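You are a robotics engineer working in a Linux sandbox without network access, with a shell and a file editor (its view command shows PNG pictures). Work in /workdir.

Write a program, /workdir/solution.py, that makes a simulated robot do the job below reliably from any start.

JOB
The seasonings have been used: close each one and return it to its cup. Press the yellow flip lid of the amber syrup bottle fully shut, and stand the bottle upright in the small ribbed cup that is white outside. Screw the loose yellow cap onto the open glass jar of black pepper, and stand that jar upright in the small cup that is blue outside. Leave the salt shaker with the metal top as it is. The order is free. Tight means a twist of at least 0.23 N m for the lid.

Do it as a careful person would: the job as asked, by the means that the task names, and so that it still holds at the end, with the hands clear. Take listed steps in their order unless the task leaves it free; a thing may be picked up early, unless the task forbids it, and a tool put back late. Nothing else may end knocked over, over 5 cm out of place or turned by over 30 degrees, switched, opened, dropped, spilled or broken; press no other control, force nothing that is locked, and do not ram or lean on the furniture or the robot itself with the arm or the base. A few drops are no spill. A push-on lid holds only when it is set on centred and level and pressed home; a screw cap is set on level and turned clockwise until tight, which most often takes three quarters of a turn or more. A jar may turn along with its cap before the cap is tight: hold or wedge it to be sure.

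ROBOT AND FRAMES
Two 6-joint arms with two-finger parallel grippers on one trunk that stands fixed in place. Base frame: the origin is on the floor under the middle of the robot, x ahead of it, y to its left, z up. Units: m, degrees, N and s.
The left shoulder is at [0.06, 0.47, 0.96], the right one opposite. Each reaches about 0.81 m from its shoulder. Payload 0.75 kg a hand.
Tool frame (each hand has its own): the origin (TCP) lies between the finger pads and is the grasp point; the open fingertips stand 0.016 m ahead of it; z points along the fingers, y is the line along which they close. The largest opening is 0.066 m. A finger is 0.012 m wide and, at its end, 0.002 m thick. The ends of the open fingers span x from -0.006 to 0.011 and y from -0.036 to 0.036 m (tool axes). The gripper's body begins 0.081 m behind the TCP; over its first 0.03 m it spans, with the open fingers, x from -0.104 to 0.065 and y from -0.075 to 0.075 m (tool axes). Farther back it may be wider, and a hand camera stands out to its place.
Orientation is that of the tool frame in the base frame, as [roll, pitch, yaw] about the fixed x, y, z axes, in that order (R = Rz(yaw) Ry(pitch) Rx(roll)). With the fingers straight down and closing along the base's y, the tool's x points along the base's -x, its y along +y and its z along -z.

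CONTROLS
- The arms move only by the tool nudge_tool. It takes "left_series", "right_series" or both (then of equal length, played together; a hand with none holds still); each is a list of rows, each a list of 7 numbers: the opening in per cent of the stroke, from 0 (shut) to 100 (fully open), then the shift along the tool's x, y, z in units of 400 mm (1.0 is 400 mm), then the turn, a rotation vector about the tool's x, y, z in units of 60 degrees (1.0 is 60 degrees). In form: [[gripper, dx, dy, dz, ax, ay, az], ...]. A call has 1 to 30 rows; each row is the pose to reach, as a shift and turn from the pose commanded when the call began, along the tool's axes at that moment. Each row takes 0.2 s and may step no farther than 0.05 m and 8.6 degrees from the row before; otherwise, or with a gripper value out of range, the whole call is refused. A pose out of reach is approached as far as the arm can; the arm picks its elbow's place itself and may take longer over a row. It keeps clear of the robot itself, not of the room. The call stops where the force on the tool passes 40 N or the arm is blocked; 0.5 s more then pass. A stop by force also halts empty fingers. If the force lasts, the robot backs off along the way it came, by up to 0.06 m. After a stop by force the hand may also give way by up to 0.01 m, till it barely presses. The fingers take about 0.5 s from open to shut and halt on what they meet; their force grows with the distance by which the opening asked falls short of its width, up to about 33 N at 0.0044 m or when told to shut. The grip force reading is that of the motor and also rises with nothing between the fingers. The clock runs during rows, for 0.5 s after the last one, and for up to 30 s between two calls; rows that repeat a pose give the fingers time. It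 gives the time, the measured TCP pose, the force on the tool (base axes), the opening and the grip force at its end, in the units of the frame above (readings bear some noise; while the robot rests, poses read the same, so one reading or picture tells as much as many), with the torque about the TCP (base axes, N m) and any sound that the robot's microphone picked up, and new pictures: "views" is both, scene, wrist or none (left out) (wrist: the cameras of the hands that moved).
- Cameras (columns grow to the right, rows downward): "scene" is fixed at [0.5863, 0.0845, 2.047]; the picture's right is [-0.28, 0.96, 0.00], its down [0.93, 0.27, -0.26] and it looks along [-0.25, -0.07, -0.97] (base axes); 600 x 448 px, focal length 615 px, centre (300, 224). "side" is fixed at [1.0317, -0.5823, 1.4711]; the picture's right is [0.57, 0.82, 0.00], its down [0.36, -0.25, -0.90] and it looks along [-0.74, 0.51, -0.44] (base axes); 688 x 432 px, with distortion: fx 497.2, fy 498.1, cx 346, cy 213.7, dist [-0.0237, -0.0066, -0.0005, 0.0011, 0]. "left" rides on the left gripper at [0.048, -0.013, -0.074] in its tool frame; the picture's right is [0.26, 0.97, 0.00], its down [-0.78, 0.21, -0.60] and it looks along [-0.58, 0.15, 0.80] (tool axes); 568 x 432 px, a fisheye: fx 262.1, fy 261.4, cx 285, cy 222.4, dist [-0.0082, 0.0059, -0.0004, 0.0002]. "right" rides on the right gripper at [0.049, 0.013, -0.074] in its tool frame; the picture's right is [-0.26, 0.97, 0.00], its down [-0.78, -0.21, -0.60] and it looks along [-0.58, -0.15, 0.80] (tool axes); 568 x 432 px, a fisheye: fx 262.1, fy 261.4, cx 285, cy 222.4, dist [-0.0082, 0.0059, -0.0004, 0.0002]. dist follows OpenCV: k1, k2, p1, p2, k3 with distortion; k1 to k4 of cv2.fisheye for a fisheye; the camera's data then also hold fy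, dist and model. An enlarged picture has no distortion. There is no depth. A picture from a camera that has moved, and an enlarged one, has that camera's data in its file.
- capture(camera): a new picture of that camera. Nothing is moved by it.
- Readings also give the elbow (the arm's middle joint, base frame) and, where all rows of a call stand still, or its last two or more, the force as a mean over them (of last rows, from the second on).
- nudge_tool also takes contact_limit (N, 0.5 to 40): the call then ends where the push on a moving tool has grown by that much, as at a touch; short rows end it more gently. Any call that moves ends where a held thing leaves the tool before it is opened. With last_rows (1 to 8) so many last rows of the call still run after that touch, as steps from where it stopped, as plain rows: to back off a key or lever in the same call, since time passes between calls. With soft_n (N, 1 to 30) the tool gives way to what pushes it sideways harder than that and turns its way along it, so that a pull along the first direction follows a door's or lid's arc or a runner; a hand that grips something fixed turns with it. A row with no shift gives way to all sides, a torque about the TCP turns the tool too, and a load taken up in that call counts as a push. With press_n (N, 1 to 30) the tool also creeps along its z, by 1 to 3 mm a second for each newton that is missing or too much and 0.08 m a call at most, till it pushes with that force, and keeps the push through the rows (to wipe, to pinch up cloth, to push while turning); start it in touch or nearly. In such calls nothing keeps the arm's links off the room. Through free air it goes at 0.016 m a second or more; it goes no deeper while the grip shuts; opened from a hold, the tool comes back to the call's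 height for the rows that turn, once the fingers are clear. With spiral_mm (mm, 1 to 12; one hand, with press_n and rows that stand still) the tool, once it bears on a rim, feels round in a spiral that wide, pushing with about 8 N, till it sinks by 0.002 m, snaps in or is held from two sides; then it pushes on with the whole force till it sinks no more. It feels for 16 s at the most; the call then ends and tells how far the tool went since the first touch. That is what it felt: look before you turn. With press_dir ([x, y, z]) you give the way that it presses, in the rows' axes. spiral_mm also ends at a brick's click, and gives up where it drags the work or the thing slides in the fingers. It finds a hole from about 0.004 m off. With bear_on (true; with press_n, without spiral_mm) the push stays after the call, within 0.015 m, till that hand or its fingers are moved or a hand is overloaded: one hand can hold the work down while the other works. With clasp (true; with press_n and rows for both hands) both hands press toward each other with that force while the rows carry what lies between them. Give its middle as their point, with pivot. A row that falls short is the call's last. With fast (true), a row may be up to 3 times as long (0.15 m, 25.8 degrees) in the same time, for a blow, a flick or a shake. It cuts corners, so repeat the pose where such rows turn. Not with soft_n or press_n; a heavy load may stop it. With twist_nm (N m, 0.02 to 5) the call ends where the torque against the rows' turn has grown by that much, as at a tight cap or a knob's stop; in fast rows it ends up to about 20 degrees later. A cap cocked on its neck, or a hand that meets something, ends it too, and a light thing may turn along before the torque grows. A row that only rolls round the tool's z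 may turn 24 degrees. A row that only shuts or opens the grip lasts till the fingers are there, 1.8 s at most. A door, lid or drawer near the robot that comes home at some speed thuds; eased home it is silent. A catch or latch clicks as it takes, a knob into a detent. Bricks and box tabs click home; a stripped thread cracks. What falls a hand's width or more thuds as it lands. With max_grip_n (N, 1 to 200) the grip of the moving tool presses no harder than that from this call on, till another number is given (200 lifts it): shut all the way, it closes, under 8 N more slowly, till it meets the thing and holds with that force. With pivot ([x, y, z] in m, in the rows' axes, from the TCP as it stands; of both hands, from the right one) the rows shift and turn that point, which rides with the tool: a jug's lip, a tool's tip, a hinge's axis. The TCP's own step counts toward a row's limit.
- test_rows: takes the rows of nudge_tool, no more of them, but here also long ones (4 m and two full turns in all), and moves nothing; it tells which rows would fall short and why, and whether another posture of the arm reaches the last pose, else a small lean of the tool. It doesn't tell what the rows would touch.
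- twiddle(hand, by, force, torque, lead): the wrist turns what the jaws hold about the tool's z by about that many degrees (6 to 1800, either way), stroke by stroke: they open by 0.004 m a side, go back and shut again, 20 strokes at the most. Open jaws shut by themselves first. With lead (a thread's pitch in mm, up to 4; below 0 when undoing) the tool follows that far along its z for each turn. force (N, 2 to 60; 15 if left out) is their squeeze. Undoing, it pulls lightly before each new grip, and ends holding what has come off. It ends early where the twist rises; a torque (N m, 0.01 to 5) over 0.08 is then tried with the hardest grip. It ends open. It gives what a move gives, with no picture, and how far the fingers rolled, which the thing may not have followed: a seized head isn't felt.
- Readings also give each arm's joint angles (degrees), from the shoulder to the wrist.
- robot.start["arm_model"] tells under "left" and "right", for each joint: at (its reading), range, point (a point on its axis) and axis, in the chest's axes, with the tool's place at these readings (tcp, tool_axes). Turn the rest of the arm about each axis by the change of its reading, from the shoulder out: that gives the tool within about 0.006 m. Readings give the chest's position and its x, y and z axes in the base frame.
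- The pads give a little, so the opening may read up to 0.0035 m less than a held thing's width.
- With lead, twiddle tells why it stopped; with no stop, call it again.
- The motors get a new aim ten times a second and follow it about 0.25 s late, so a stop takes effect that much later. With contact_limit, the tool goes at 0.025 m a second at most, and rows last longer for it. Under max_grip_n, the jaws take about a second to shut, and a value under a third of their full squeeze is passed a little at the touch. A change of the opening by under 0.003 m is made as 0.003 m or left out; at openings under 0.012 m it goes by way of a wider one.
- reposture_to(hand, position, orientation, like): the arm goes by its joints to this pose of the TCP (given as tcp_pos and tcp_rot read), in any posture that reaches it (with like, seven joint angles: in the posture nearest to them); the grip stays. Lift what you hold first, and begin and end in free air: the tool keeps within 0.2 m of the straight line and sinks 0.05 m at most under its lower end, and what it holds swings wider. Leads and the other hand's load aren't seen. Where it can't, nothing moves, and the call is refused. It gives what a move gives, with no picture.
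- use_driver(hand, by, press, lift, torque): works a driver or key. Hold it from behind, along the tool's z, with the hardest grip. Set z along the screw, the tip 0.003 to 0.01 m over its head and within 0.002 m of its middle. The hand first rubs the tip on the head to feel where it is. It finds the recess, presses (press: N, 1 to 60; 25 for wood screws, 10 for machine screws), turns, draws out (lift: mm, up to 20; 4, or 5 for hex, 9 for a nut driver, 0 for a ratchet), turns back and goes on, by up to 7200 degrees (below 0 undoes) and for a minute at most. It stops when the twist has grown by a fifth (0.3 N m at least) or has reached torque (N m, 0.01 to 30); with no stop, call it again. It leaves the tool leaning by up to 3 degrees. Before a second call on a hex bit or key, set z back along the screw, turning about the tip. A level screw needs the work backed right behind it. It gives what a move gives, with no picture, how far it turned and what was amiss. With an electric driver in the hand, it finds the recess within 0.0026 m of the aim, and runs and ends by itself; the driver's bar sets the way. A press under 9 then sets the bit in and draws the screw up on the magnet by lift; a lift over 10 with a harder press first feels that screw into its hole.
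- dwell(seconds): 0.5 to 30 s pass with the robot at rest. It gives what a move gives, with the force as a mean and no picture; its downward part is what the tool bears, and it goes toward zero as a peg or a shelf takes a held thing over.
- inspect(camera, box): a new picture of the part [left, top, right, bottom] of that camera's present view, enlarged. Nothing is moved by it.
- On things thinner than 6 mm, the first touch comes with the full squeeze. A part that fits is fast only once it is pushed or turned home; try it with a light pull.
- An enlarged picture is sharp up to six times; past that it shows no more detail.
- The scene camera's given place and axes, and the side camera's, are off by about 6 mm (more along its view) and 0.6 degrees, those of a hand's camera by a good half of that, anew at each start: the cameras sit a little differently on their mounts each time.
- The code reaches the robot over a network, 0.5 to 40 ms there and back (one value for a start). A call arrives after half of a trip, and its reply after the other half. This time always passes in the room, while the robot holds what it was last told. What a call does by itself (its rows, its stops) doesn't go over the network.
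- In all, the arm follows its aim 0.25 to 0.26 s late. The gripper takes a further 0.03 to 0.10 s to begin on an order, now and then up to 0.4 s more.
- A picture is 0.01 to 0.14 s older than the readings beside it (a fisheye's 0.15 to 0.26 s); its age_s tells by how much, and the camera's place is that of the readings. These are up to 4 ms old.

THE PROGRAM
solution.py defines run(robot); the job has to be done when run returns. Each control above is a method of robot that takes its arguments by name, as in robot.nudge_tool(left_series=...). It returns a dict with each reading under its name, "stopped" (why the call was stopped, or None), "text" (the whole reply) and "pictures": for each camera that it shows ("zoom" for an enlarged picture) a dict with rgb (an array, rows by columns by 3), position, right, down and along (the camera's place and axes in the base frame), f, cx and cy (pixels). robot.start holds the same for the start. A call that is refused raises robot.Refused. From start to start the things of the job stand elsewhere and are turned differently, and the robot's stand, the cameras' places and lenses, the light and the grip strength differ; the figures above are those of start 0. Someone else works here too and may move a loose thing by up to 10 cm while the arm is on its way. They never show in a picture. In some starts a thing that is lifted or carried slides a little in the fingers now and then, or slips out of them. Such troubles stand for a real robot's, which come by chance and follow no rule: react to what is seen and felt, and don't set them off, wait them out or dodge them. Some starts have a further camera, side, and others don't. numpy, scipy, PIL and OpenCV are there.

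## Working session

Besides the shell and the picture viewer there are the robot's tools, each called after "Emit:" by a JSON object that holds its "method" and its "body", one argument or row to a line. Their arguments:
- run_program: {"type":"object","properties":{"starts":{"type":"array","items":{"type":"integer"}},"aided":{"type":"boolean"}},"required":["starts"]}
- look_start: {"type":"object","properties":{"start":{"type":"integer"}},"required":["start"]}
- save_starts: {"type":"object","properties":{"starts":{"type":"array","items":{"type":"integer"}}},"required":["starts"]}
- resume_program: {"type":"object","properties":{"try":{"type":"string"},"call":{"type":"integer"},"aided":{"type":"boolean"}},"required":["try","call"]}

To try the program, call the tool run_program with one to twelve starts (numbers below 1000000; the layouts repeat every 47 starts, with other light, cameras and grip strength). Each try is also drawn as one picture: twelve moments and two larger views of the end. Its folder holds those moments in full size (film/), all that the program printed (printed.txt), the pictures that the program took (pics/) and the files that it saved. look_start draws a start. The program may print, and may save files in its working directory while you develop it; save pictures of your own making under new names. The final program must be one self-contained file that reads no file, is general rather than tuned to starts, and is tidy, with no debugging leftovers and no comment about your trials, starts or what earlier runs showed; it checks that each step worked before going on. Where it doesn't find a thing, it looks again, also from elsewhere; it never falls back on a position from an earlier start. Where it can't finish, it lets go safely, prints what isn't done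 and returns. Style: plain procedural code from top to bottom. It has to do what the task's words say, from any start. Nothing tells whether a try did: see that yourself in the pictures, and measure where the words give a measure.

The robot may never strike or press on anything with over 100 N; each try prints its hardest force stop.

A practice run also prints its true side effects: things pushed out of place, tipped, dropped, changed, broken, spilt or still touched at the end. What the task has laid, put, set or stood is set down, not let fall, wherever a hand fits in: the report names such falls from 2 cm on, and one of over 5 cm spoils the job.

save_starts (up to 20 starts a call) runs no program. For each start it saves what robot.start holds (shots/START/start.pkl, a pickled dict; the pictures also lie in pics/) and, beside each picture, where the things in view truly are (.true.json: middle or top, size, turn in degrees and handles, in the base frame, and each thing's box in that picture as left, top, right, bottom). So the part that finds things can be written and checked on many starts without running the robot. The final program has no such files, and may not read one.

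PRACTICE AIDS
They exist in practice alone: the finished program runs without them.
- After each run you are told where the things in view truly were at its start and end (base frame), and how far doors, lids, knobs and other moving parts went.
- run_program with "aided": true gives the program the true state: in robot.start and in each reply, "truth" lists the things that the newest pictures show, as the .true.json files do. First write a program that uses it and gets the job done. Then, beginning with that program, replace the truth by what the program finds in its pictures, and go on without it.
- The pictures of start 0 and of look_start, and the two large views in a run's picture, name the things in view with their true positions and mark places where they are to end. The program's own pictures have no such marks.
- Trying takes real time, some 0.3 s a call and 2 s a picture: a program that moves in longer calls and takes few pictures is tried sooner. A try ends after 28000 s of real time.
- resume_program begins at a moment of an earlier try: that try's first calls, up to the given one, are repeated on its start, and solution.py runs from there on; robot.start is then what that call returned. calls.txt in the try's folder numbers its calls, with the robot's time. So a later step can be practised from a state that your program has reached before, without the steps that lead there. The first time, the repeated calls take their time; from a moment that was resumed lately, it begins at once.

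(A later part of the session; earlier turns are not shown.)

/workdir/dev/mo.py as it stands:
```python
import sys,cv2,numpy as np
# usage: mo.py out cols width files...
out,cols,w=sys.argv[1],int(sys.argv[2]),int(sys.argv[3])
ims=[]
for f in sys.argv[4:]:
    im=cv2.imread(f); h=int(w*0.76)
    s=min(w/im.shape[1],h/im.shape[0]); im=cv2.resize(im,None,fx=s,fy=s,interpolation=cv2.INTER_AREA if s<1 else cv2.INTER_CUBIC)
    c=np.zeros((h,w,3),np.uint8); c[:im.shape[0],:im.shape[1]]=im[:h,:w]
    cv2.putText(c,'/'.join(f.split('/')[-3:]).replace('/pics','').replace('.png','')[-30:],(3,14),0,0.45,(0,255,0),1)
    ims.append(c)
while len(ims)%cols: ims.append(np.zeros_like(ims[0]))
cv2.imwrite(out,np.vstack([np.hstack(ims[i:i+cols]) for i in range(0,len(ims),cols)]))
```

Emit:
{"method": "run_program", "body": {
  "starts": [111,128,129,130,131,132,133,136,137,138,139,140]
}}

```text
start 111: the program ran to its end; ended at 474 s after 244 calls; force stops 1, the hardest at 41 N; side effects: spice tipped; ramekin was pushed out of place; picture: runs/036_start111/film.png
truly, at the start (base frame, m): cane syrup bottle flip lid middle [0.542, -0.241, 1.102], turned to 80.0 degrees (shut 0.0, open 150.0); cane syrup bottle middle [0.541, -0.26, 0.998], turned -2.0 degrees; fat dish top [0.474, -0.352, 0.923], turned 78.0 degrees; spice jar middle [0.448, -0.077, 0.965], turned 131.0 degrees; ramekin top [0.396, 0.238, 0.923], turned -52.0 degrees; ramekin middle [0.396, 0.238, 0.938], turned -52.0 degrees; drippings dish middle [0.474, -0.352, 0.938], turned 78.0 degrees; salt shaker middle [0.45, -0.547, 0.959], turned -90.0 degrees
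truly, at the end (base frame, m): cane syrup bottle flip lid middle [0.474, -0.352, 1.094], turned to -0.0 degrees (shut 0.0, open 150.0); cane syrup bottle middle [0.474, -0.352, 1.006], turned -13.0 degrees; fat dish top [0.474, -0.352, 0.923], turned 78.0 degrees; spice jar middle [0.372, 0.321, 0.937], turned -124.0 degrees; ramekin top [0.45, 0.256, 0.923], turned -73.0 degrees; salt shaker middle [0.45, -0.547, 0.959], turned -90.0 degrees; lid middle [0.333, 0.348, 0.937], turned -124.0 degrees; drippings dish middle [0.474, -0.352, 0.938], turned 78.0 degrees; ramekin middle [0.45, 0.256, 0.938], turned -73.0 degrees
truly, parts that move: cane syrup bottle flip lid turns from 0 (shut) to 150 (open) degrees: 80 at the start, -0 to 80 on the way, -0 at the end
Starting afresh: the cap is not where it was
Starting afresh: the left arm was stopped: stopped in row 21 (left hand): the force on the tool passed its limit at 41 N (the readings are from after the stop); the commanded pose is now the measured one
Starting afresh: the cap does not come to stand
Starting afresh: the jar cannot be found
Not done: the jar's cap is not tight
Not done: the jar is not in the blue cup

start 128: the program ran to its end; ended at 355 s after 194 calls; force stops 2, the hardest at 40 N; side effects: spice tipped; picture: runs/036_start128/film.png
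truly, at the start (base frame, m): cane syrup bottle flip lid middle [0.524, -0.21, 1.102], turned to 80.0 degrees (shut 0.0, open 150.0); cane syrup bottle middle [0.541, -0.219, 0.998], turned 63.0 degrees; fat dish top [0.354, -0.197, 0.923], turned -119.0 degrees; spice jar middle [0.428, -0.07, 0.965], turned 120.0 degrees; ramekin top [0.409, 0.286, 0.923], turned -66.0 degrees; salt shaker middle [0.502, -0.45, 0.959], turned -90.0 degrees; ramekin middle [0.409, 0.286, 0.938], turned -66.0 degrees; drippings dish middle [0.354, -0.197, 0.938], turned -119.0 degrees
truly, at the end (base frame, m): cane syrup bottle flip lid middle [0.353, -0.196, 1.094], turned to -0.0 degrees (shut 0.0, open 150.0); cane syrup bottle middle [0.353, -0.196, 1.006], turned 80.0 degrees; fat dish top [0.354, -0.197, 0.923], turned -119.0 degrees; spice jar middle [0.3, 0.183, 0.936], turned 90.0 degrees; ramekin top [0.409, 0.286, 0.923], turned -66.0 degrees; salt shaker middle [0.502, -0.45, 0.959], turned -90.0 degrees; ramekin middle [0.409, 0.286, 0.938], turned -66.0 degrees; drippings dish middle [0.354, -0.197, 0.938], turned -119.0 degrees; lid middle [0.348, 0.182, 0.936], turned -90.0 degrees
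truly, parts that move: cane syrup bottle flip lid turns from 0 (shut) to 150 (open) degrees: 80 at the start, -0 to 80 on the way, -0 at the end
Starting afresh: the cap is not where it was
Starting afresh: the left arm was stopped: stopped in row 15 (left hand): the force on the tool passed its limit at 40 N (the readings are from after the stop); the commanded pose is now the measured one
Starting afresh: the left arm was stopped: stopped in row 10 (left hand): the force on the tool passed its limit at 40 N (the readings are from after the stop); the commanded pose is now the measured one
Starting afresh: the left arm was stopped: stopped in row 11 (left hand): the held thing left the tool; the commanded pose is now the measured one
Not done: the jar's cap is not tight
Not done: the jar is not in the blue cup

start 129: the program ran to its end; ended at 323 s after 185 calls; force stops 4, the hardest at 50 N; side effects: spice is still touched; spice/cap is still touched; picture: runs/036_start129/film.png
truly, at the start (base frame, m): cane syrup bottle flip lid middle [0.594, 0.047, 1.102], turned to 80.0 degrees (shut 0.0, open 150.0); cane syrup bottle middle [0.603, 0.03, 0.998], turned 29.0 degrees; fat dish top [0.498, -0.217, 0.923], turned -86.0 degrees; spice jar middle [0.41, 0.164, 0.965], turned 178.0 degrees; ramekin top [0.402, 0.354, 0.923], turned -81.0 degrees; ramekin middle [0.402, 0.354, 0.938], turned -81.0 degrees; salt shaker middle [0.5, -0.333, 0.959], turned -90.0 degrees; lid middle [0.5, 0.257, 0.924], turned -90.0 degrees; drippings dish middle [0.498, -0.217, 0.938], turned -86.0 degrees
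truly, at the end (base frame, m): cane syrup bottle flip lid middle [0.499, -0.221, 1.094], turned to -0.0 degrees (shut 0.0, open 150.0); cane syrup bottle middle [0.499, -0.22, 1.006], turned -12.0 degrees; fat dish top [0.498, -0.217, 0.923], turned -86.0 degrees; spice jar middle [0.426, 0.227, 0.967], turned 172.0 degrees; ramekin top [0.402, 0.354, 0.923], turned -81.0 degrees; lid middle [0.431, 0.233, 1.014], turned -119.0 degrees; ramekin middle [0.402, 0.354, 0.938], turned -81.0 degrees; salt shaker middle [0.5, -0.333, 0.959], turned -90.0 degrees; drippings dish middle [0.498, -0.217, 0.938], turned -86.0 degrees
truly, parts that move: cane syrup bottle flip lid turns from 0 (shut) to 150 (open) degrees: 80 at the start, -0 to 80 on the way, -0 at the end
Starting afresh: the cap is not where it was
Starting afresh: the left arm was stopped: stopped in row 12 (left hand): the force on the tool passed its limit at 50 N (the readings are from after the stop); the commanded pose is now the measured one
Starting afresh: the left arm was stopped: stopped in row 6 (left hand): the force on the tool passed its limit at 40 N (the readings are from after the stop); the commanded pose is now the measured one
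Starting afresh: the left arm was stopped: stopped in row 5 (left hand): the force on the tool passed its limit at 41 N (the readings are from after the stop); the commanded pose is now the measured one
Cannot withdraw: the left arm was stopped: stopped in row 5 (left hand): the force on the tool passed its limit at 43 N (the readings are from after the stop); the commanded pose is now the measured one
Not done: the jar's cap is not tight
Not done: the jar is not in the blue cup

start 130: the program ran to its end; ended at 1521 s after 604 calls; force stops 0; side effects: none; picture: runs/036_start130/film.png
truly, at the start (base frame, m): cane syrup bottle flip lid middle [0.4, -0.048, 1.102], turned to 80.0 degrees (shut 0.0, open 150.0); cane syrup bottle middle [0.419, -0.05, 0.998], turned 83.0 degrees; fat dish top [0.389, -0.17, 0.923], turned 163.0 degrees; spice jar middle [0.419, 0.291, 0.965], turned -11.0 degrees; ramekin top [0.46, 0.434, 0.923], turned -90.0 degrees; salt shaker middle [0.5, -0.266, 0.959], turned -90.0 degrees; lid middle [0.5, 0.324, 0.924], turned -90.0 degrees; ramekin middle [0.46, 0.434, 0.938], turned -90.0 degrees; drippings dish middle [0.389, -0.17, 0.938], turned 163.0 degrees
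truly, at the end (base frame, m): cane syrup bottle flip lid middle [0.42, -0.05, 1.086], turned to -0.0 degrees (shut 0.0, open 150.0); cane syrup bottle middle [0.419, -0.05, 0.998], turned 82.0 degrees; fat dish top [0.389, -0.17, 0.923], turned 163.0 degrees; spice jar middle [0.385, 0.166, 0.965], turned -2.0 degrees; ramekin top [0.46, 0.434, 0.923], turned -90.0 degrees; ramekin middle [0.46, 0.434, 0.938], turned -90.0 degrees; salt shaker middle [0.5, -0.266, 0.959], turned -90.0 degrees; lid middle [0.407, 0.251, 0.924], turned -113.0 degrees; drippings dish middle [0.389, -0.17, 0.938], turned 163.0 degrees
truly, parts that move: cane syrup bottle flip lid turns from 0 (shut) to 150 (open) degrees: 80 at the start, -0 to 80 on the way, -0 at the end
Starting afresh: the bottle is not where it was
Starting afresh: the white cup cannot be found
Starting afresh: the bottle is not where it was
Starting afresh: the bottle is not where it was
Starting afresh: the bottle is not where it was
Starting afresh: the jar is not where it was
Starting afresh: the jar is not where it was
Starting afresh: the jar is not where it was
Starting afresh: the jar is not where it was
Not done: the bottle is not in the white cup
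Not done: the jar's cap is not tight
Not done: the jar is not in the blue cup

start 131: the program ran to its end; ended at 454 s after 243 calls; force stops 0; side effects: spice tipped; picture: runs/036_start131/film.png
truly, at the start (base frame, m): cane syrup bottle flip lid middle [0.453, -0.062, 1.102], turned to 80.0 degrees (shut 0.0, open 150.0); cane syrup bottle middle [0.468, -0.073, 0.998], turned 53.0 degrees; fat dish top [0.516, -0.207, 0.923], turned 167.0 degrees; spice jar middle [0.451, 0.068, 0.965], turned 178.0 degrees; ramekin top [0.38, 0.391, 0.923], turned 142.0 degrees; ramekin middle [0.38, 0.391, 0.938], turned 142.0 degrees; salt shaker middle [0.45, -0.385, 0.959], turned -90.0 degrees; lid middle [0.45, 0.205, 0.924], turned -90.0 degrees; drippings dish middle [0.516, -0.207, 0.938], turned 167.0 degrees; disposer button middle [0.628, -0.642, 0.933], slid to -0.0 (shut 0.0, open 0.006)
truly, at the end (base frame, m): cane syrup bottle flip lid middle [0.517, -0.206, 1.094], turned to -0.0 degrees (shut 0.0, open 150.0); cane syrup bottle middle [0.517, -0.205, 1.006], turned 38.0 degrees; fat dish top [0.516, -0.207, 0.923], turned 167.0 degrees; spice jar middle [0.304, 0.247, 0.936], turned -131.0 degrees; ramekin top [0.38, 0.391, 0.923], turned 142.0 degrees; salt shaker middle [0.45, -0.385, 0.959], turned -90.0 degrees; ramekin middle [0.38, 0.391, 0.938], turned 142.0 degrees; lid middle [0.339, 0.215, 0.936], turned -131.0 degrees; drippings dish middle [0.516, -0.207, 0.938], turned 167.0 degrees; disposer button middle [0.628, -0.642, 0.933], slid to -0.0 (shut 0.0, open 0.006); soap pump middle [0.634, -0.762, 1.053], slid to -0.0 (shut 0.0, open 0.014)
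truly, parts that move: cane syrup bottle flip lid turns from 0 (shut) to 150 (open) degrees: 80 at the start, -0 to 80 on the way, -0 at the end; disposer button slides from 0 (shut) to 6 (open) mm: -0 at the start, -0 to -0 on the way, -0 at the end; soap pump slides from 0 (shut) to 14 (open) mm: -0 at the start, -0 to -0 on the way, -0 at the end; soap spout collar turns from 0 (shut) to 60 (open) degrees: 0 at the start, 0 to 0 on the way, 0 at the end
Starting afresh: the cap is not where it was
Starting afresh: the cap has slipped
Starting afresh: the cap does not come to stand
Starting afresh: the jar cannot be found
Not done: the jar's cap is not tight
Not done: the jar is not in the blue cup

start 132: the program ran to its end; ended at 293 s after 169 calls; force stops 4, the hardest at 40 N; side effects: spice/cap is still touched; picture: runs/036_start132/film.png
truly, at the start (base frame, m): cane syrup bottle flip lid middle [0.379, -0.028, 1.102], turned to 80.0 degrees (shut 0.0, open 150.0); cane syrup bottle middle [0.397, -0.034, 0.998], turned 72.0 degrees; fat dish top [0.365, -0.238, 0.923], turned -8.0 degrees; spice jar middle [0.398, 0.138, 0.965], turned 165.0 degrees; ramekin top [0.491, 0.328, 0.923], turned 150.0 degrees; salt shaker middle [0.519, -0.4, 0.959], turned -90.0 degrees; ramekin middle [0.491, 0.328, 0.938], turned 150.0 degrees; drippings dish middle [0.365, -0.238, 0.938], turned -8.0 degrees; lid middle [0.519, 0.19, 0.924], turned -90.0 degrees
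truly, at the end (base frame, m): cane syrup bottle flip lid middle [0.366, -0.237, 1.094], turned to -0.0 degrees (shut 0.0, open 150.0); cane syrup bottle middle [0.365, -0.237, 1.006], turned 56.0 degrees; fat dish top [0.365, -0.238, 0.923], turned -8.0 degrees; spice jar middle [0.35, 0.178, 0.968], turned 166.0 degrees; ramekin top [0.491, 0.328, 0.923], turned 150.0 degrees; lid middle [0.345, 0.187, 1.014], turned -135.0 degrees; ramekin middle [0.491, 0.328, 0.938], turned 150.0 degrees; salt shaker middle [0.519, -0.4, 0.959], turned -90.0 degrees; drippings dish middle [0.365, -0.238, 0.938], turned -8.0 degrees
truly, parts that move: cane syrup bottle flip lid turns from 0 (shut) to 150 (open) degrees: 80 at the start, -0 to 80 on the way, -0 at the end
Starting afresh: the cap is not where it was
Starting afresh: the left arm was stopped: stopped in row 14 (left hand): the force on the tool passed its limit at 40 N (the readings are from after the stop); the commanded pose is now the measured one
Starting afresh: the left arm was stopped: stopped in row 6 (left hand): the force on the tool passed its limit at 40 N (the readings are from after the stop); the commanded pose is now the measured one
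Starting afresh: the left arm was stopped: stopped in row 4 (left hand): the force on the tool passed its limit at 40 N (the readings are from after the stop); the commanded pose is now the measured one
Cannot withdraw: the left arm was stopped: stopped in row 4 (left hand): the force on the tool passed its limit at 40 N (the readings are from after the stop); the commanded pose is now the measured one
Not done: the jar's cap is not tight
Not done: the jar is not in the blue cup

start 133: the program ran to its end; ended at 337 s after 190 calls; force stops 4, the hardest at 45 N; side effects: spice is still touched; spice/cap is still touched; picture: runs/036_start133/film.png
truly, at the start (base frame, m): cane syrup bottle flip lid middle [0.435, -0.106, 1.102], turned to 80.0 degrees (shut 0.0, open 150.0); cane syrup bottle middle [0.449, -0.093, 0.998], turned 133.0 degrees; fat dish top [0.597, -0.247, 0.923], turned 75.0 degrees; spice jar middle [0.454, 0.005, 0.965], turned -146.0 degrees; ramekin top [0.438, 0.363, 0.923], turned 132.0 degrees; ramekin middle [0.438, 0.363, 0.938], turned 132.0 degrees; salt shaker middle [0.55, -0.392, 0.959], turned -90.0 degrees; drippings dish middle [0.597, -0.247, 0.938], turned 75.0 degrees; lid middle [0.55, 0.198, 0.924], turned -90.0 degrees
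truly, at the end (base frame, m): cane syrup bottle flip lid middle [0.6, -0.246, 1.094], turned to -0.0 degrees (shut 0.0, open 150.0); cane syrup bottle middle [0.599, -0.246, 1.006], turned 112.0 degrees; fat dish top [0.597, -0.247, 0.923], turned 75.0 degrees; spice jar middle [0.436, 0.255, 0.967], turned -156.0 degrees; ramekin top [0.438, 0.363, 0.923], turned 132.0 degrees; lid middle [0.442, 0.246, 1.013], turned -122.0 degrees; ramekin middle [0.438, 0.363, 0.938], turned 132.0 degrees; salt shaker middle [0.55, -0.392, 0.959], turned -90.0 degrees; drippings dish middle [0.597, -0.247, 0.938], turned 75.0 degrees
truly, parts that move: cane syrup bottle flip lid turns from 0 (shut) to 150 (open) degrees: 80 at the start, -0 to 80 on the way, -0 at the end; disposer button slides from 0 (shut) to 6 (open) mm: -0 at the start, -0 to -0 on the way, -0 at the end; soap pump slides from 0 (shut) to 14 (open) mm: -0 at the start, -0 to -0 on the way, -0 at the end
Starting afresh: the cap is not where it was
Starting afresh: the left arm was stopped: stopped in row 14 (left hand): the force on the tool passed its limit at 45 N (the readings are from after the stop); the commanded pose is now the measured one
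Starting afresh: the left arm was stopped: stopped in row 12 (left hand): the force on the tool passed its limit at 43 N (the readings are from after the stop); the commanded pose is now the measured one
Starting afresh: the left arm was stopped: stopped in row 4 (left hand): the force on the tool passed its limit at 40 N (the readings are from after the stop); the commanded pose is now the measured one
Cannot withdraw: the left arm was stopped: stopped in row 5 (left hand): the force on the tool passed its limit at 43 N (the readings are from after the stop); the commanded pose is now the measured one
Not done: the jar's cap is not tight
Not done: the jar is not in the blue cup

start 136: the program ran to its end; ended at 349 s after 195 calls; force stops 3, the hardest at 44 N; side effects: spice is still touched; spice/cap is still touched; picture: runs/036_start136/film.png
truly, at the start (base frame, m): cane syrup bottle flip lid middle [0.472, -0.036, 1.102], turned to 80.0 degrees (shut 0.0, open 150.0); cane syrup bottle middle [0.458, -0.048, 0.998], turned -49.0 degrees; fat dish top [0.393, -0.192, 0.923], turned -94.0 degrees; spice jar middle [0.594, 0.085, 0.965], turned 35.0 degrees; ramekin top [0.434, 0.231, 0.923], turned 164.0 degrees; salt shaker middle [0.5, -0.457, 0.959], turned -90.0 degrees; ramekin middle [0.434, 0.231, 0.938], turned 164.0 degrees; drippings dish middle [0.393, -0.192, 0.938], turned -94.0 degrees
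truly, at the end (base frame, m): cane syrup bottle flip lid middle [0.394, -0.189, 1.094], turned to -0.0 degrees (shut 0.0, open 150.0); cane syrup bottle middle [0.394, -0.189, 1.006], turned -56.0 degrees; fat dish top [0.393, -0.192, 0.923], turned -94.0 degrees; spice jar middle [0.384, 0.136, 0.966], turned -2.0 degrees; ramekin top [0.434, 0.231, 0.923], turned 164.0 degrees; lid middle [0.383, 0.134, 1.013], turned -153.0 degrees; ramekin middle [0.434, 0.231, 0.938], turned 164.0 degrees; drippings dish middle [0.393, -0.192, 0.938], turned -94.0 degrees
truly, parts that move: cane syrup bottle flip lid turns from 0 (shut) to 150 (open) degrees: 80 at the start, -0 to 80 on the way, -0 at the end
Starting afresh: the cap is not where it was
Starting afresh: the jar has moved
Starting afresh: the left arm was stopped: stopped in row 10 (left hand): the force on the tool passed its limit at 40 N (the readings are from after the stop); the commanded pose is now the measured one
Starting afresh: the left arm was stopped: stopped in row 4 (left hand): the force on the tool passed its limit at 44 N (the readings are from after the stop); the commanded pose is now the measured one
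Cannot withdraw: the left arm was stopped: stopped in row 4 (left hand): the force on the tool passed its limit at 42 N (the readings are from after the stop); the commanded pose is now the measured one
Not done: the jar's cap is not tight
Not done: the jar is not in the blue cup

start 137: the program ran to its end; ended at 536 s after 268 calls; force stops 0; side effects: spice tipped; picture: runs/036_start137/film.png
truly, at the start (base frame, m): cane syrup bottle flip lid middle [0.568, -0.023, 1.102], turned to 80.0 degrees (shut 0.0, open 150.0); cane syrup bottle middle [0.571, -0.042, 0.998], turned 9.0 degrees; fat dish top [0.365, -0.17, 0.923], turned -105.0 degrees; spice jar middle [0.34, 0.238, 0.965], turned 17.0 degrees; ramekin top [0.336, 0.341, 0.923], turned -174.0 degrees; ramekin middle [0.336, 0.341, 0.938], turned -174.0 degrees; salt shaker middle [0.45, -0.312, 0.959], turned -90.0 degrees; lid middle [0.45, 0.278, 0.924], turned -90.0 degrees; drippings dish middle [0.365, -0.17, 0.938], turned -105.0 degrees
truly, at the end (base frame, m): cane syrup bottle flip lid middle [0.365, -0.169, 1.094], turned to -0.0 degrees (shut 0.0, open 150.0); cane syrup bottle middle [0.365, -0.169, 1.006], turned 14.0 degrees; fat dish top [0.365, -0.17, 0.923], turned -105.0 degrees; spice jar middle [0.304, 0.24, 0.936], turned 50.0 degrees; ramekin top [0.336, 0.341, 0.923], turned -174.0 degrees; ramekin middle [0.336, 0.341, 0.938], turned -174.0 degrees; salt shaker middle [0.45, -0.312, 0.959], turned -90.0 degrees; lid middle [0.341, 0.209, 0.936], turned -130.0 degrees; drippings dish middle [0.365, -0.17, 0.938], turned -105.0 degrees
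truly, parts that move: cane syrup bottle flip lid turns from 0 (shut) to 150 (open) degrees: 80 at the start, -0 to 80 on the way, -0 at the end
Starting afresh: the cap is not where it was
Starting afresh: the cap has slipped
Starting afresh: the cap does not come to stand
Starting afresh: the jar cannot be found
Not done: the jar's cap is not tight
Not done: the jar is not in the blue cup

start 138: the program ran to its end; ended at 337 s after 190 calls; force stops 4, the hardest at 58 N; side effects: spice is still touched; spice/cap is still touched; picture: runs/036_start138/film.png
truly, at the start (base frame, m): cane syrup bottle flip lid middle [0.563, 0.0, 1.102], turned to 80.0 degrees (shut 0.0, open 150.0); cane syrup bottle middle [0.58, 0.007, 0.998], turned 113.0 degrees; fat dish top [0.466, -0.262, 0.923], turned -70.0 degrees; spice jar middle [0.586, 0.168, 0.965], turned 135.0 degrees; ramekin top [0.632, 0.363, 0.923], turned -178.0 degrees; drippings dish middle [0.466, -0.262, 0.938], turned -70.0 degrees; salt shaker middle [0.587, -0.35, 0.959], turned -90.0 degrees; ramekin middle [0.632, 0.363, 0.938], turned -178.0 degrees; lid middle [0.587, 0.24, 0.924], turned -90.0 degrees
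truly, at the end (base frame, m): cane syrup bottle flip lid middle [0.468, -0.261, 1.094], turned to -0.0 degrees (shut 0.0, open 150.0); cane syrup bottle middle [0.468, -0.261, 1.006], turned 98.0 degrees; fat dish top [0.466, -0.262, 0.923], turned -70.0 degrees; spice jar middle [0.368, 0.205, 0.967], turned 117.0 degrees; ramekin top [0.632, 0.363, 0.923], turned -178.0 degrees; lid middle [0.374, 0.205, 1.014], turned -129.0 degrees; ramekin middle [0.632, 0.363, 0.938], turned -178.0 degrees; drippings dish middle [0.466, -0.262, 0.938], turned -70.0 degrees; salt shaker middle [0.587, -0.35, 0.959], turned -90.0 degrees
truly, parts that move: cane syrup bottle flip lid turns from 0 (shut) to 150 (open) degrees: 80 at the start, -0 to 80 on the way, -0 at the end
Starting afresh: the cap is not where it was
Starting afresh: the left arm was stopped: stopped in row 14 (left hand): the force on the tool passed its limit at 42 N (the readings are from after the stop); the commanded pose is now the measured one
Starting afresh: the left arm was stopped: stopped in row 4 (left hand): the force on the tool passed its limit at 51 N (the readings are from after the stop); the commanded pose is now the measured one
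Starting afresh: the left arm was stopped: stopped in row 3 (left hand): the force on the tool passed its limit at 46 N (the readings are from after the stop); the commanded pose is now the measured one
Cannot withdraw: the left arm was stopped: stopped in row 3 (left hand): the force on the tool passed its limit at 58 N (the readings are from after the stop); the commanded pose is now the measured one
Not done: the jar's cap is not tight
Not done: the jar is not in the blue cup

start 139: the program ran to its end; ended at 470 s after 241 calls; force stops 0; side effects: spice tipped; picture: runs/036_start139/film.png
truly, at the start (base frame, m): cane syrup bottle flip lid middle [0.493, -0.037, 1.102], turned to 80.0 degrees (shut 0.0, open 150.0); cane syrup bottle middle [0.474, -0.033, 0.998], turned -102.0 degrees; fat dish top [0.549, -0.194, 0.923], turned -73.0 degrees; spice jar middle [0.476, 0.1, 0.965], turned -152.0 degrees; ramekin top [0.333, 0.337, 0.923], turned 104.0 degrees; ramekin middle [0.333, 0.337, 0.938], turned 104.0 degrees; salt shaker middle [0.45, -0.358, 0.959], turned -90.0 degrees; lid middle [0.45, 0.232, 0.924], turned -90.0 degrees; drippings dish middle [0.549, -0.194, 0.938], turned -73.0 degrees
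truly, at the end (base frame, m): cane syrup bottle flip lid middle [0.551, -0.193, 1.094], turned to -0.0 degrees (shut 0.0, open 150.0); cane syrup bottle middle [0.551, -0.194, 1.006], turned -118.0 degrees; fat dish top [0.549, -0.194, 0.923], turned -73.0 degrees; spice jar middle [0.356, 0.258, 0.937], turned -159.0 degrees; ramekin top [0.366, 0.361, 0.923], turned 124.0 degrees; ramekin middle [0.366, 0.361, 0.938], turned 124.0 degrees; salt shaker middle [0.45, -0.358, 0.959], turned -90.0 degrees; lid middle [0.373, 0.214, 0.937], turned -159.0 degrees; drippings dish middle [0.549, -0.194, 0.938], turned -73.0 degrees
truly, parts that move: cane syrup bottle flip lid turns from 0 (shut) to 150 (open) degrees: 80 at the start, -0 to 80 on the way, -0 at the end
Starting afresh: the cap is not where it was
Starting afresh: the cap has slipped
Starting afresh: the cap does not come to stand
Starting afresh: the jar cannot be found
Not done: the jar's cap is not tight
Not done: the jar is not in the blue cup

start 140: the program ran to its end; ended at 310 s after 176 calls; force stops 2, the hardest at 40 N; side effects: spice tipped; spice/cap is still touched; picture: runs/036_start140/film.png
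truly, at the start (base frame, m): cane syrup bottle flip lid middle [0.556, -0.026, 1.102], turned to 80.0 degrees (shut 0.0, open 150.0); cane syrup bottle middle [0.549, -0.008, 0.998], turned -160.0 degrees; fat dish top [0.503, -0.201, 0.923], turned -151.0 degrees; spice jar middle [0.35, 0.134, 0.965], turned 36.0 degrees; ramekin top [0.402, 0.256, 0.923], turned 18.0 degrees; salt shaker middle [0.497, -0.4, 0.959], turned -90.0 degrees; ramekin middle [0.402, 0.256, 0.938], turned 18.0 degrees; drippings dish middle [0.503, -0.201, 0.938], turned -151.0 degrees; lid middle [0.497, 0.19, 0.924], turned -90.0 degrees
truly, at the end (base frame, m): cane syrup bottle flip lid middle [0.504, -0.2, 1.094], turned to -0.0 degrees (shut 0.0, open 150.0); cane syrup bottle middle [0.504, -0.201, 1.006], turned -172.0 degrees; spice jar middle [0.444, 0.188, 0.936], turned 51.0 degrees; ramekin top [0.394, 0.269, 0.923], turned 18.0 degrees; lid middle [0.483, 0.156, 0.935], turned -129.0 degrees; ramekin middle [0.394, 0.269, 0.938], turned 18.0 degrees; drippings dish middle [0.503, -0.201, 0.938], turned -151.0 degrees; sealed bacon pack middle [0.847, 0.092, 0.981]
truly, parts that move: cane syrup bottle flip lid turns from 0 (shut) to 150 (open) degrees: 80 at the start, -0 to 80 on the way, -0 at the end
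Starting afresh: the cap is not where it was
Starting afresh: the jar is not where it was
Starting afresh: the left arm was stopped: stopped in row 10 (left hand): the force on the tool passed its limit at 40 N (the readings are from after the stop); the commanded pose is now the measured one
Starting afresh: the left arm was stopped: stopped in row 4 (left hand): the force on the tool passed its limit at 40 N (the readings are from after the stop); the commanded pose is now the measured one
Cannot withdraw: the cap does not come to stand
Not done: the jar's cap is not tight
Not done: the jar is not in the blue cup
```

```bash
cd /workdir; for s in 111 128 131 140; do echo == $s; grep -B14 -m1 'PRINT' runs/036_start$s/log.txt | cut -c1-190; done; echo; grep -B6 -A1 'PRINT' runs/036_start130/log.txt | cut -c1-190 | head -50
```

```text
== 111
[131] LOOK 131 left left .90/.6 blue .82/1.0 cap .99/.7 jar .64/.6 | err  
[132] LOOK 132 right right .86/.5 cap .19/.5 jar .60/.8 | err  
[133] nudge l 3  (350.6 143.0 1036.5) F (-9 12 -6) Mz -0.01 j6 -2 w38.0 
[134] LOOK 134 left left .91/.6 blue .82/1.0 cap .99/.7 jar .66/.6 | err  
[135] LOOK 135 right right .87/.5 cap .57/.4 jar .58/.8 | err  
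[136] nudge l 5  (350.7 142.7 1033.1) F (7 -8 11) Mz 0.05 j6 -2 w38.0 
[137] nudge l 6 press_n=3 (350.5 142.6 1033.0) F (8 -8 13) Mz 0.04 j6 -2 w38.0 
[138] nudge l 6 press_n=4 (350.5 142.6 1033.0) F (9 -10 14) Mz 0.02 j6 -2 w38.0 
[139] nudge l 6 press_n=4 spiral_mm=3 (348.5 145.5 1021.7) F (3 -4 5) Mz 0.0 j6 -3 w38.0 the left tool went since the first touch: [-0.002, 0.003, -0.0115] | stopped in row 6 (left hand): it
[140] LOOK 140 left left .83/.6 blue .85/1.0 cap .99/.6 jar .70/.4 | err  
[141] LOOK 141 right right .89/.5 cap .41/.5 jar .60/.6 | err  
[142] nudge l 3  (348.6 145.1 1021.7) F (8 -9 3) Mz 0.0 j6 -3 w65.9 
[143] nudge l 7  (339.0 156.9 1059.4) F (2 -2 -8) Mz -0.01 j6 -3 w65.9 
[144] LOOK 144 right right .88/.5 cap .21/.7 jar .53/.6 | err  
[144] PRINT Starting afresh: the cap is not where it was
== 128
[132] LOOK 132 right right .89/.5 cap .47/.5 jar .65/.8 | err  
[133] nudge l 3  (334.7 122.5 1037.2) F (4 -6 6) Mz 0.01 j6 -1 w37.4 
[134] nudge l 3  (335.6 121.5 1037.1) F (0 1 1) Mz -0.02 j6 -2 w37.4 
[135] LOOK 135 left left .96/.6 blue .86/.6 cap .99/.7 jar .68/.6 | err  
[136] LOOK 136 right right .89/.5 cap .67/.4 jar .68/.8 | err  
[137] nudge l 6  (335.3 121.9 1032.6) F (10 -12 10) Mz -0.01 j6 -2 w37.4 
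[138] nudge l 6 press_n=3 (335.0 122.0 1032.6) F (10 -12 13) Mz 0.0 j6 -2 w37.4 
[139] nudge l 6 press_n=4 (335.0 122.1 1032.6) F (9 -10 13) Mz -0.05 j6 -2 w37.4 
[140] nudge l 6 press_n=4 spiral_mm=3 (333.7 122.1 1020.9) F (-4 4 -4) Mz 0.04 j6 -2 w37.4 the left tool went since the first touch: [-0.0012, 0.0002, -0.0117] | stopped in row 6 (left hand)
[141] LOOK 141 left left .93/.6 blue .86/.5 cap .98/.4 jar .66/.4 | err  
[142] LOOK 142 right right .88/.5 cap .43/.5 jar .67/.5 | err  
[143] nudge l 3  (333.9 122.3 1021.1) F (4 -4 -2) Mz -0.02 j6 -2 w65.9 
[144] nudge l 7  (329.0 129.5 1062.5) F (1 -2 -8) Mz 0.05 j6 -2 w65.9 
[145] LOOK 145 right right .87/.5 cap .31/.7 jar .59/.6 | err  
[145] PRINT Starting afresh: the cap is not where it was
== 131
[127] LOOK 127 left left .93/.6 bottle .59/.3 cap .99/.7 jar .69/.4 | err  
[128] LOOK 128 right right .89/.5 blue .78/.6 cap .81/.4 jar .58/.8 | err  
[129] nudge l 3  (337.8 118.0 1036.2) F (7 -10 7) Mz 0.01 j6 -1 w37.6 
[130] nudge l 3  (338.8 117.8 1035.4) F (-1 1 -4) Mz 0.03 j6 -2 w37.6 
[131] nudge l 3  (338.7 117.7 1035.4) F (2 -1 1) Mz -0.02 j6 -2 w37.6 
[132] LOOK 132 left left .94/.6 bottle .57/.3 cap .99/.7 jar .63/.4 | err  
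[133] LOOK 133 right right .90/.5 blue .78/.6 cap .76/.4 jar .64/.8 | err  
[134] nudge l 6  (338.3 117.9 1025.1) F (13 -16 5) Mz 0.0 j6 -2 w37.6 
[135] nudge l 6 press_n=3 (337.8 117.7 1020.7) F (12 -16 11) Mz -0.02 j6 -2 w37.6 
[136] LOOK 136 left left .93/.6 bottle .55/.3 cap .99/.4 jar .61/.3 | err  
[137] LOOK 137 right right .90/.5 blue .77/.6 cap .36/.4 jar .50/.6 | err  
[138] nudge l 3  (337.5 118.6 1019.0) F (13 -16 4) Mz -0.05 j6 -2 w65.5 
[139] nudge l 7  (335.6 121.8 1061.6) F (-11 13 -10) Mz -0.03 j6 -2 w65.5 
[140] LOOK 140 right right .90/.5 cap .20/.7 jar .51/.5 blue .81/.6 | err  
[140] PRINT Starting afresh: the cap is not where it was
== 140
[105] LOOK 105 right right .92/.6 blue .51/.3 cap .04/.5 jar .58/.8 | err  
[106] nudge l 3  (351.6 131.0 1042.5) F (4 -5 6) Mz -0.01 j6 1 w37.6 
[107] LOOK 107 left left .95/.6 blue .85/.9 cap .99/.7 jar .57/.6 | err  
[108] LOOK 108 right right .92/.6 blue .51/.3 cap .21/.5 jar .63/.8 | err  
[109] nudge l 3  (351.5 130.9 1036.1) F (3 -6 6) Mz 0.06 j6 1 w37.6 
[110] LOOK 110 left left .95/.6 blue .84/.9 cap .99/.7 jar .56/.5 | err  
[111] LOOK 111 right right .93/.6 blue .49/.3 cap .56/.4 jar .63/.8 | err  
[112] nudge l 6  (351.7 130.5 1024.7) F (-2 1 4) Mz 0.04 j6 1 w37.6 
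[113] nudge l 6 press_n=3 (351.5 130.0 1020.5) F (-2 1 6) Mz -0.01 j6 1 w37.6 
[114] LOOK 114 left left .93/.6 lid .10/.5 blue .81/.8 cap .99/.5 jar .62/.3 | err  
[115] LOOK 115 right right .92/.6 blue .52/.3 cap .42/.4 jar .62/.6 | err  
[116] nudge l 3  (351.6 130.3 1019.9) F (2 -4 2) Mz 0.01 j6 1 w65.7 
[117] nudge l 7  (347.9 135.6 1054.1) F (1 -1 -8) Mz -0.01 j6 1 w65.7 
[118] LOOK 118 right right .92/.6 cap .26/.7 jar .61/.6 blue .53/.3 | err  
[118] PRINT Starting afresh: the cap is not where it was

[45]    = 93.15626673397975
[46] nudge r 3  (390.2 -45.6 1154.5) F (-1 -2 2) Mz 0.0 j6 3 w0.0 
[47] nudge r 5  (383.4 -45.0 1139.7) F (12 15 11) Mz 0.0 j6 4 w0.0 
[48] LOOK 48 right right .86/1.0 bottle .10/.7 lid .03/.7 cap .76/.6 jar .29/.5 | err  
[48] DETECT bottle False  0.9s 
      ?bottle@.399,-.037,0 .34/.7
[48] PRINT Starting afresh: the bottle is not where it was
[48] >> free_hands
--
      ?bottle@.517,.018,0 .26/.9
[103] LOOK 103 right right .78/1.0 bottle .35/.5 lid .63/.9 blue .45/.3 cap .81/1.0 jar .29/1.0 | err  
[103]    = 1.7932803999270557
[103] STEP bottle
[103] CHECKPOINT bottle_103
[104] LOOK 104 scene blue .81/1.0 cap .90/1.0 jar .51/1.0 | err  
[104] PRINT Starting afresh: the white cup cannot be found
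[104] >> free_hands
--
      ?bottle@.450,.002,0 .25/.7
[150] nudge r 5  (427.6 -46.1 1080.9) F (-11 -14 -4) Mz -0.01 j6 -1 w65.7 
[151] LOOK 151 right right .80/1.0 bottle .30/.6 lid .20/1.0 cap .84/1.0 jar .43/.6 | err  
[151] DETECT bottle False  0.5s 
      ?bottle@.422,-.044,0 .52/.6 
      ?bottle@.479,.051,0 .26/.9
[151] PRINT Starting afresh: the bottle is not where it was
[151] >> free_hands
--
      ?bottle@.456,.001,0 .31/.8
[200] nudge r 5  (428.4 -48.0 1080.1) F (-12 -14 -4) Mz 0.04 j6 -1 w65.7 
[201] LOOK 201 right right .82/1.0 bottle .32/.6 lid .24/.9 cap .86/1.0 jar .47/.5 | err  
[201] DETECT bottle False  0.4s 
      ?bottle@.481,.054,0 .26/.8 
      ?bottle@.460,.020,0 .28/.8
[201] PRINT Starting afresh: the bottle is not where it was
[201] >> free_hands
--
      ?bottle@.528,.085,0 .34/.9
[250] nudge r 6  (426.6 -47.8 1079.4) F (-11 -12 -4) Mz -0.01 j6 -2 w65.7 
[251] LOOK 251 right right .78/1.0 bottle .33/.6 lid .24/.9 cap .81/1.0 jar .42/.6 | err  
[251] DETECT bottle False  0.4s 
      ?bottle@.485,.058,0 .23/.9 
      ?bottle@.457,.012,0 .28/.8
[251] PRINT Starting afresh: the bottle is not where it was
[251] >> free_hands
--
[342] nudge r 4  (394.5 173.7 977.2) F (-8 -18 6) Mz -0.15 j6 -62 w65.7 
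[343] LOOK 343 right right .51/1.0 blue .17/1.0 cap .00/.7 jar .16/1.0 | err  
[343] DETECT blue cup False  0.1s 
[343] DETECT jar False  0.3s 
      ?jar@.520,.207,0 .27/.9 
```

```bash
cd /workdir; ls runs/036_start130/o_0[0-5]*; python dev/mo.py /tmp/a.png 4 480 runs/036_start111/o_144* runs/036_start128/o_145* runs/036_start131/o_140* runs/036_start140/o_118* runs/036_start130/o_005* runs/036_start130/o_011* runs/036_start130/o_019* runs/036_start130/o_048*  runs/036_start130/o_103* runs/036_start130/o_151* runs/036_start130/o_343* runs/036_start130/o_017*
```

```text
runs/036_start130/o_005_scene.jpg
runs/036_start130/o_007_left.jpg
runs/036_start130/o_009_left.jpg
runs/036_start130/o_011_left.jpg
runs/036_start130/o_015_right.jpg
runs/036_start130/o_017_right.jpg
runs/036_start130/o_019_right.jpg
runs/036_start130/o_023_left.jpg
runs/036_start130/o_025_left.jpg
runs/036_start130/o_027_left.jpg
runs/036_start130/o_029_left.jpg
runs/036_start130/o_033_right.jpg
runs/036_start130/o_035_right.jpg
runs/036_start130/o_037_right.jpg
runs/036_start130/o_039_right.jpg
runs/036_start130/o_042_scene.jpg
runs/036_start130/o_045_right.jpg
runs/036_start130/o_048_right.jpg
runs/036_start130/o_055_scene.jpg
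runs/036_start130/o_057_left.jpg
runs/036_start130/o_059_left.jpg
```

View /tmp/a.png

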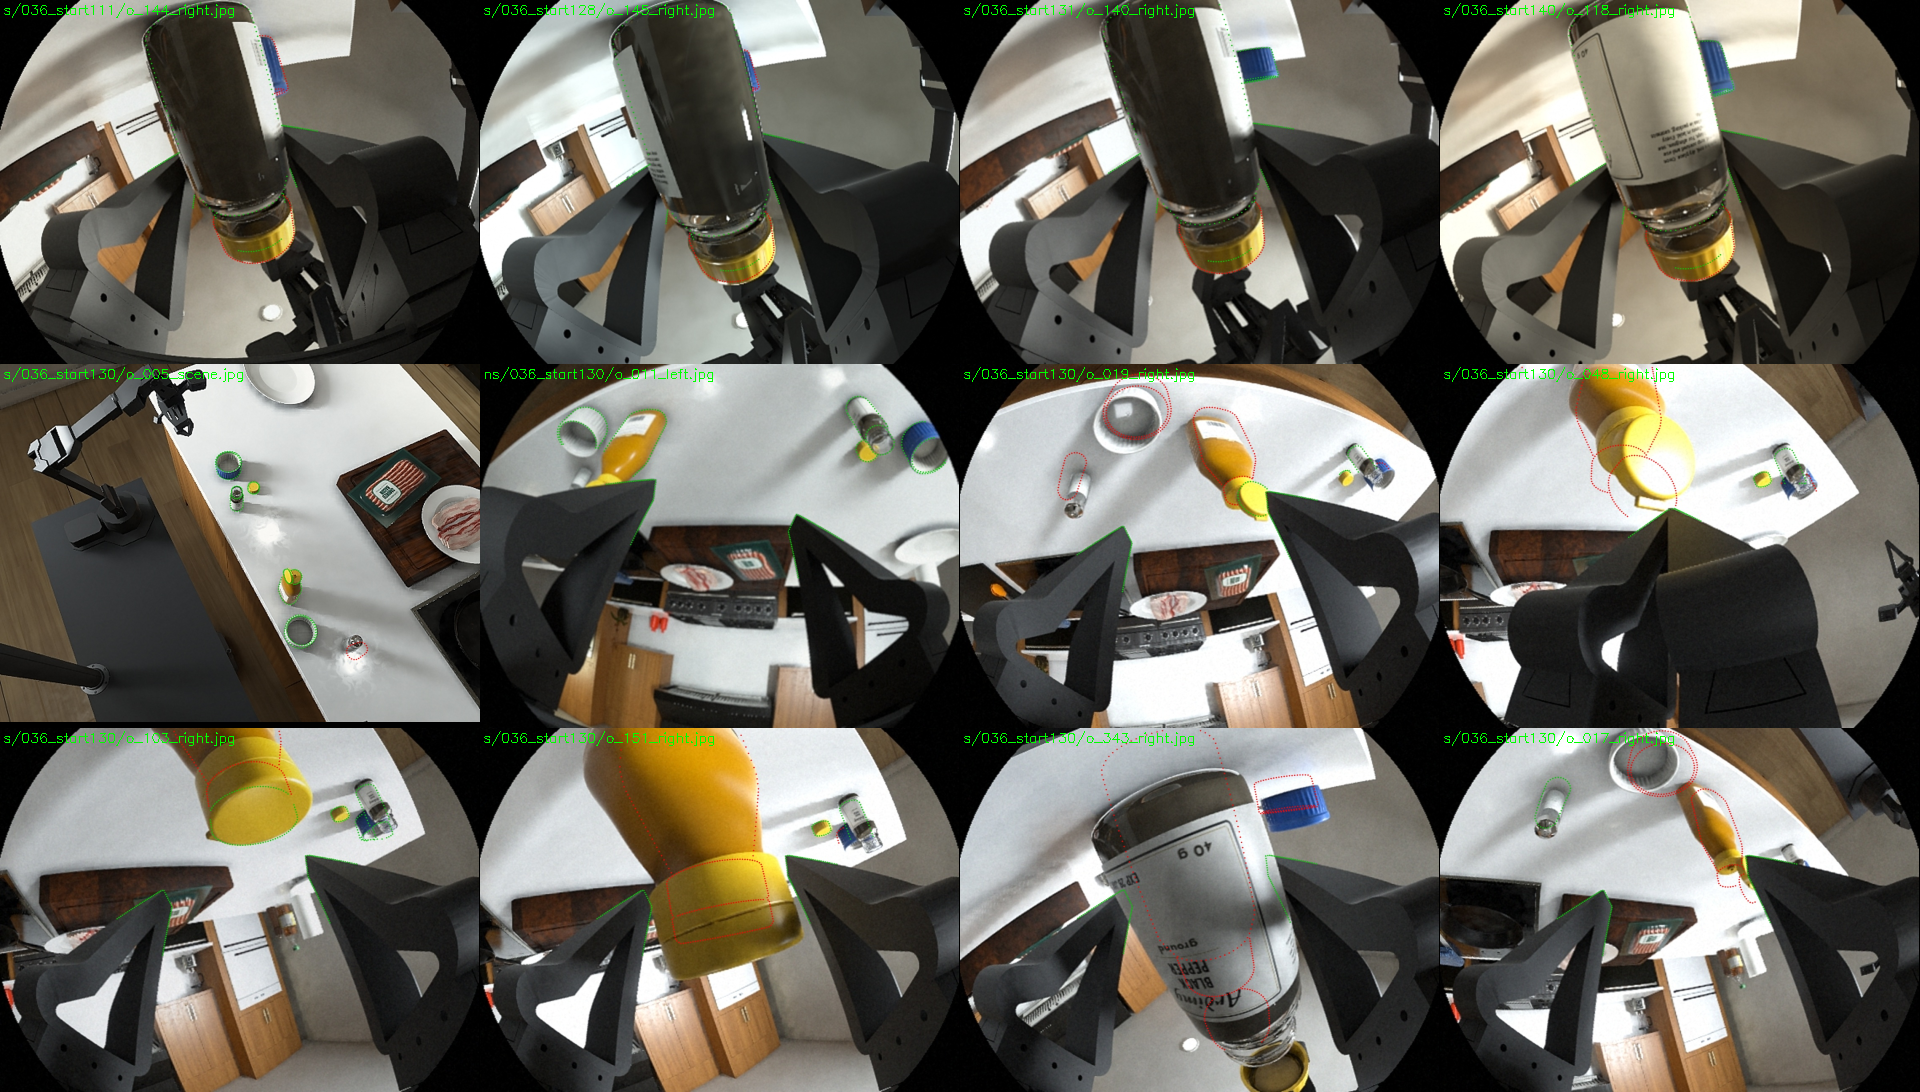

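```bash
cd /workdir; grep -v nudge runs/036_start130/log.txt | grep -v '^ *?' | head -48 | cut -c1-170
```

```text
[0] >> free_hands
[4] >> survey
[5] LOOK 5 scene  | err  
[5] DETECT bottle True  1.7s 
[5] DETECT cap True  0.4s 
[5] DETECT blue cup True  0.5s 
[21] LOOK 5 scene bottle .69/1.0 blue .81/1.0 cap .88/1.0 | err  
[21] LOOK 7 left left .92/1.0 bottle .88/.4 blue .89/1.0 cap .98/1.0 | err  
[21] LOOK 9 left left .76/1.0 bottle .64/.4 cap .80/1.0 | err  
[21] LOOK 11 left left .91/1.0 bottle .94/.6 blue .77/.7 cap .64/1.0 | err  
[21] LOOK 15 right right .93/1.0 bottle .65/.6 | err  
[21] LOOK 17 right right .84/1.0 bottle .35/.8 | err  
[21] LOOK 19 right right .91/1.0 bottle .44/.9 | err  
[21] DETECT white cup True  25.5s 
[21] LOOK 5 scene bottle .78/.7 lid .51/1.0 blue .81/1.0 cap .88/1.0 white .72/1.0 | err  
[21] LOOK 7 left left .93/1.0 bottle .63/.3 blue .85/1.0 cap .97/1.0 | err  
[21] LOOK 9 left left .78/1.0 bottle .46/.4 cap .82/1.0 | err  
[21] LOOK 11 left left .91/1.0 bottle .94/.6 blue .75/.7 cap .67/1.0 white .68/.7 | err  
[21] LOOK 15 right right .93/1.0 bottle .64/.5 white .22/1.0 | err  
[21] LOOK 17 right right .85/1.0 bottle .31/.8 lid .06/.4 white .24/.9 | err  
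[21] LOOK 19 right right .91/1.0 bottle .43/.8 lid .53/.8 cap .74/.4 white .33/1.0 | err  
[21] DETECT jar True  20.1s 
[21] LOOK 5 scene bottle .82/.8 lid .54/1.0 blue .82/1.0 cap .88/1.0 jar .51/1.0 | err  
[21] LOOK 7 left left .93/1.0 bottle .64/.3 blue .85/1.0 cap .96/1.0 jar .64/1.0 | err  
[21] LOOK 9 left left .78/1.0 bottle .54/.4 cap .97/.7 jar .49/.6 | err  
[21] LOOK 11 left left .92/1.0 bottle .94/.6 blue .76/.7 cap .92/.6 jar .47/1.0 | err  
[21] LOOK 15 right right .94/1.0 bottle .59/.6 | err  
[21] LOOK 17 right right .84/1.0 bottle .28/.9 lid .02/.6 | err  
[21] LOOK 19 right right .91/1.0 bottle .44/.9 lid .55/.8 jar .36/.5 | err  
[21] DETECT shaker True  12.6s 
[21] LOOK 5 scene lid .54/1.0 blue .81/1.0 cap .88/1.0 jar .48/1.0 shaker .03/1.0 bottle .81/.8 | err  
[21] LOOK 7 left left .93/1.0 bottle .65/.3 blue .84/1.0 cap .96/1.0 jar .55/1.0 | err  
[21] LOOK 9 left left .78/1.0 bottle .53/.4 cap .97/.7 jar .51/.6 | err  
[21] LOOK 11 left left .92/1.0 bottle .94/.6 blue .76/.7 cap .92/.6 jar .49/1.0 | err  
[21] LOOK 15 right right .94/1.0 bottle .57/.6 shaker .00/1.0 | err  
[21] LOOK 17 right right .84/1.0 bottle .28/.9 lid .00/.6 shaker .30/1.0 | err  
[21] LOOK 19 right right .91/1.0 shaker .48/1.0 bottle .36/.9 lid .57/.7 cap .64/.3 jar .36/.5 | err  
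[41] LOOK 5 scene lid .53/1.0 blue .82/1.0 cap .91/1.0 jar .48/1.0 shaker .00/1.0 bottle .81/.8 | err  
[41] LOOK 7 left left .93/1.0 bottle .68/.3 blue .85/1.0 cap .96/1.0 jar .55/1.0 | err  
[41] LOOK 9 left left .78/1.0 bottle .49/.4 cap .99/.7 jar .52/.6 shaker .01/.3 | err  
[41] LOOK 11 left left .92/1.0 bottle .93/.6 blue .76/.7 cap .91/.6 jar .50/1.0 | err  
[41] LOOK 15 right right .94/1.0 bottle .57/.6 shaker .00/1.0 | err  
[41] LOOK 17 right right .84/1.0 bottle .25/.9 lid .06/.4 shaker .24/1.0 | err  
[41] LOOK 19 right right .91/1.0 shaker .48/1.0 bottle .36/.9 lid .54/.7 jar .40/.5 | err  
[41] LOOK 23 left left .98/1.0 blue .89/1.0 cap .96/.8 jar .59/1.0 | err  
[41] LOOK 25 left left .88/1.0 bottle .62/.3 blue .85/.5 cap .98/1.0 jar .55/.4 | err  
[41] LOOK 27 left left .83/1.0 bottle .92/.6 cap .98/.4 | err  
[41] LOOK 29 left left .66/1.0 bottle .93/.9 lid .81/.8 | err  
```

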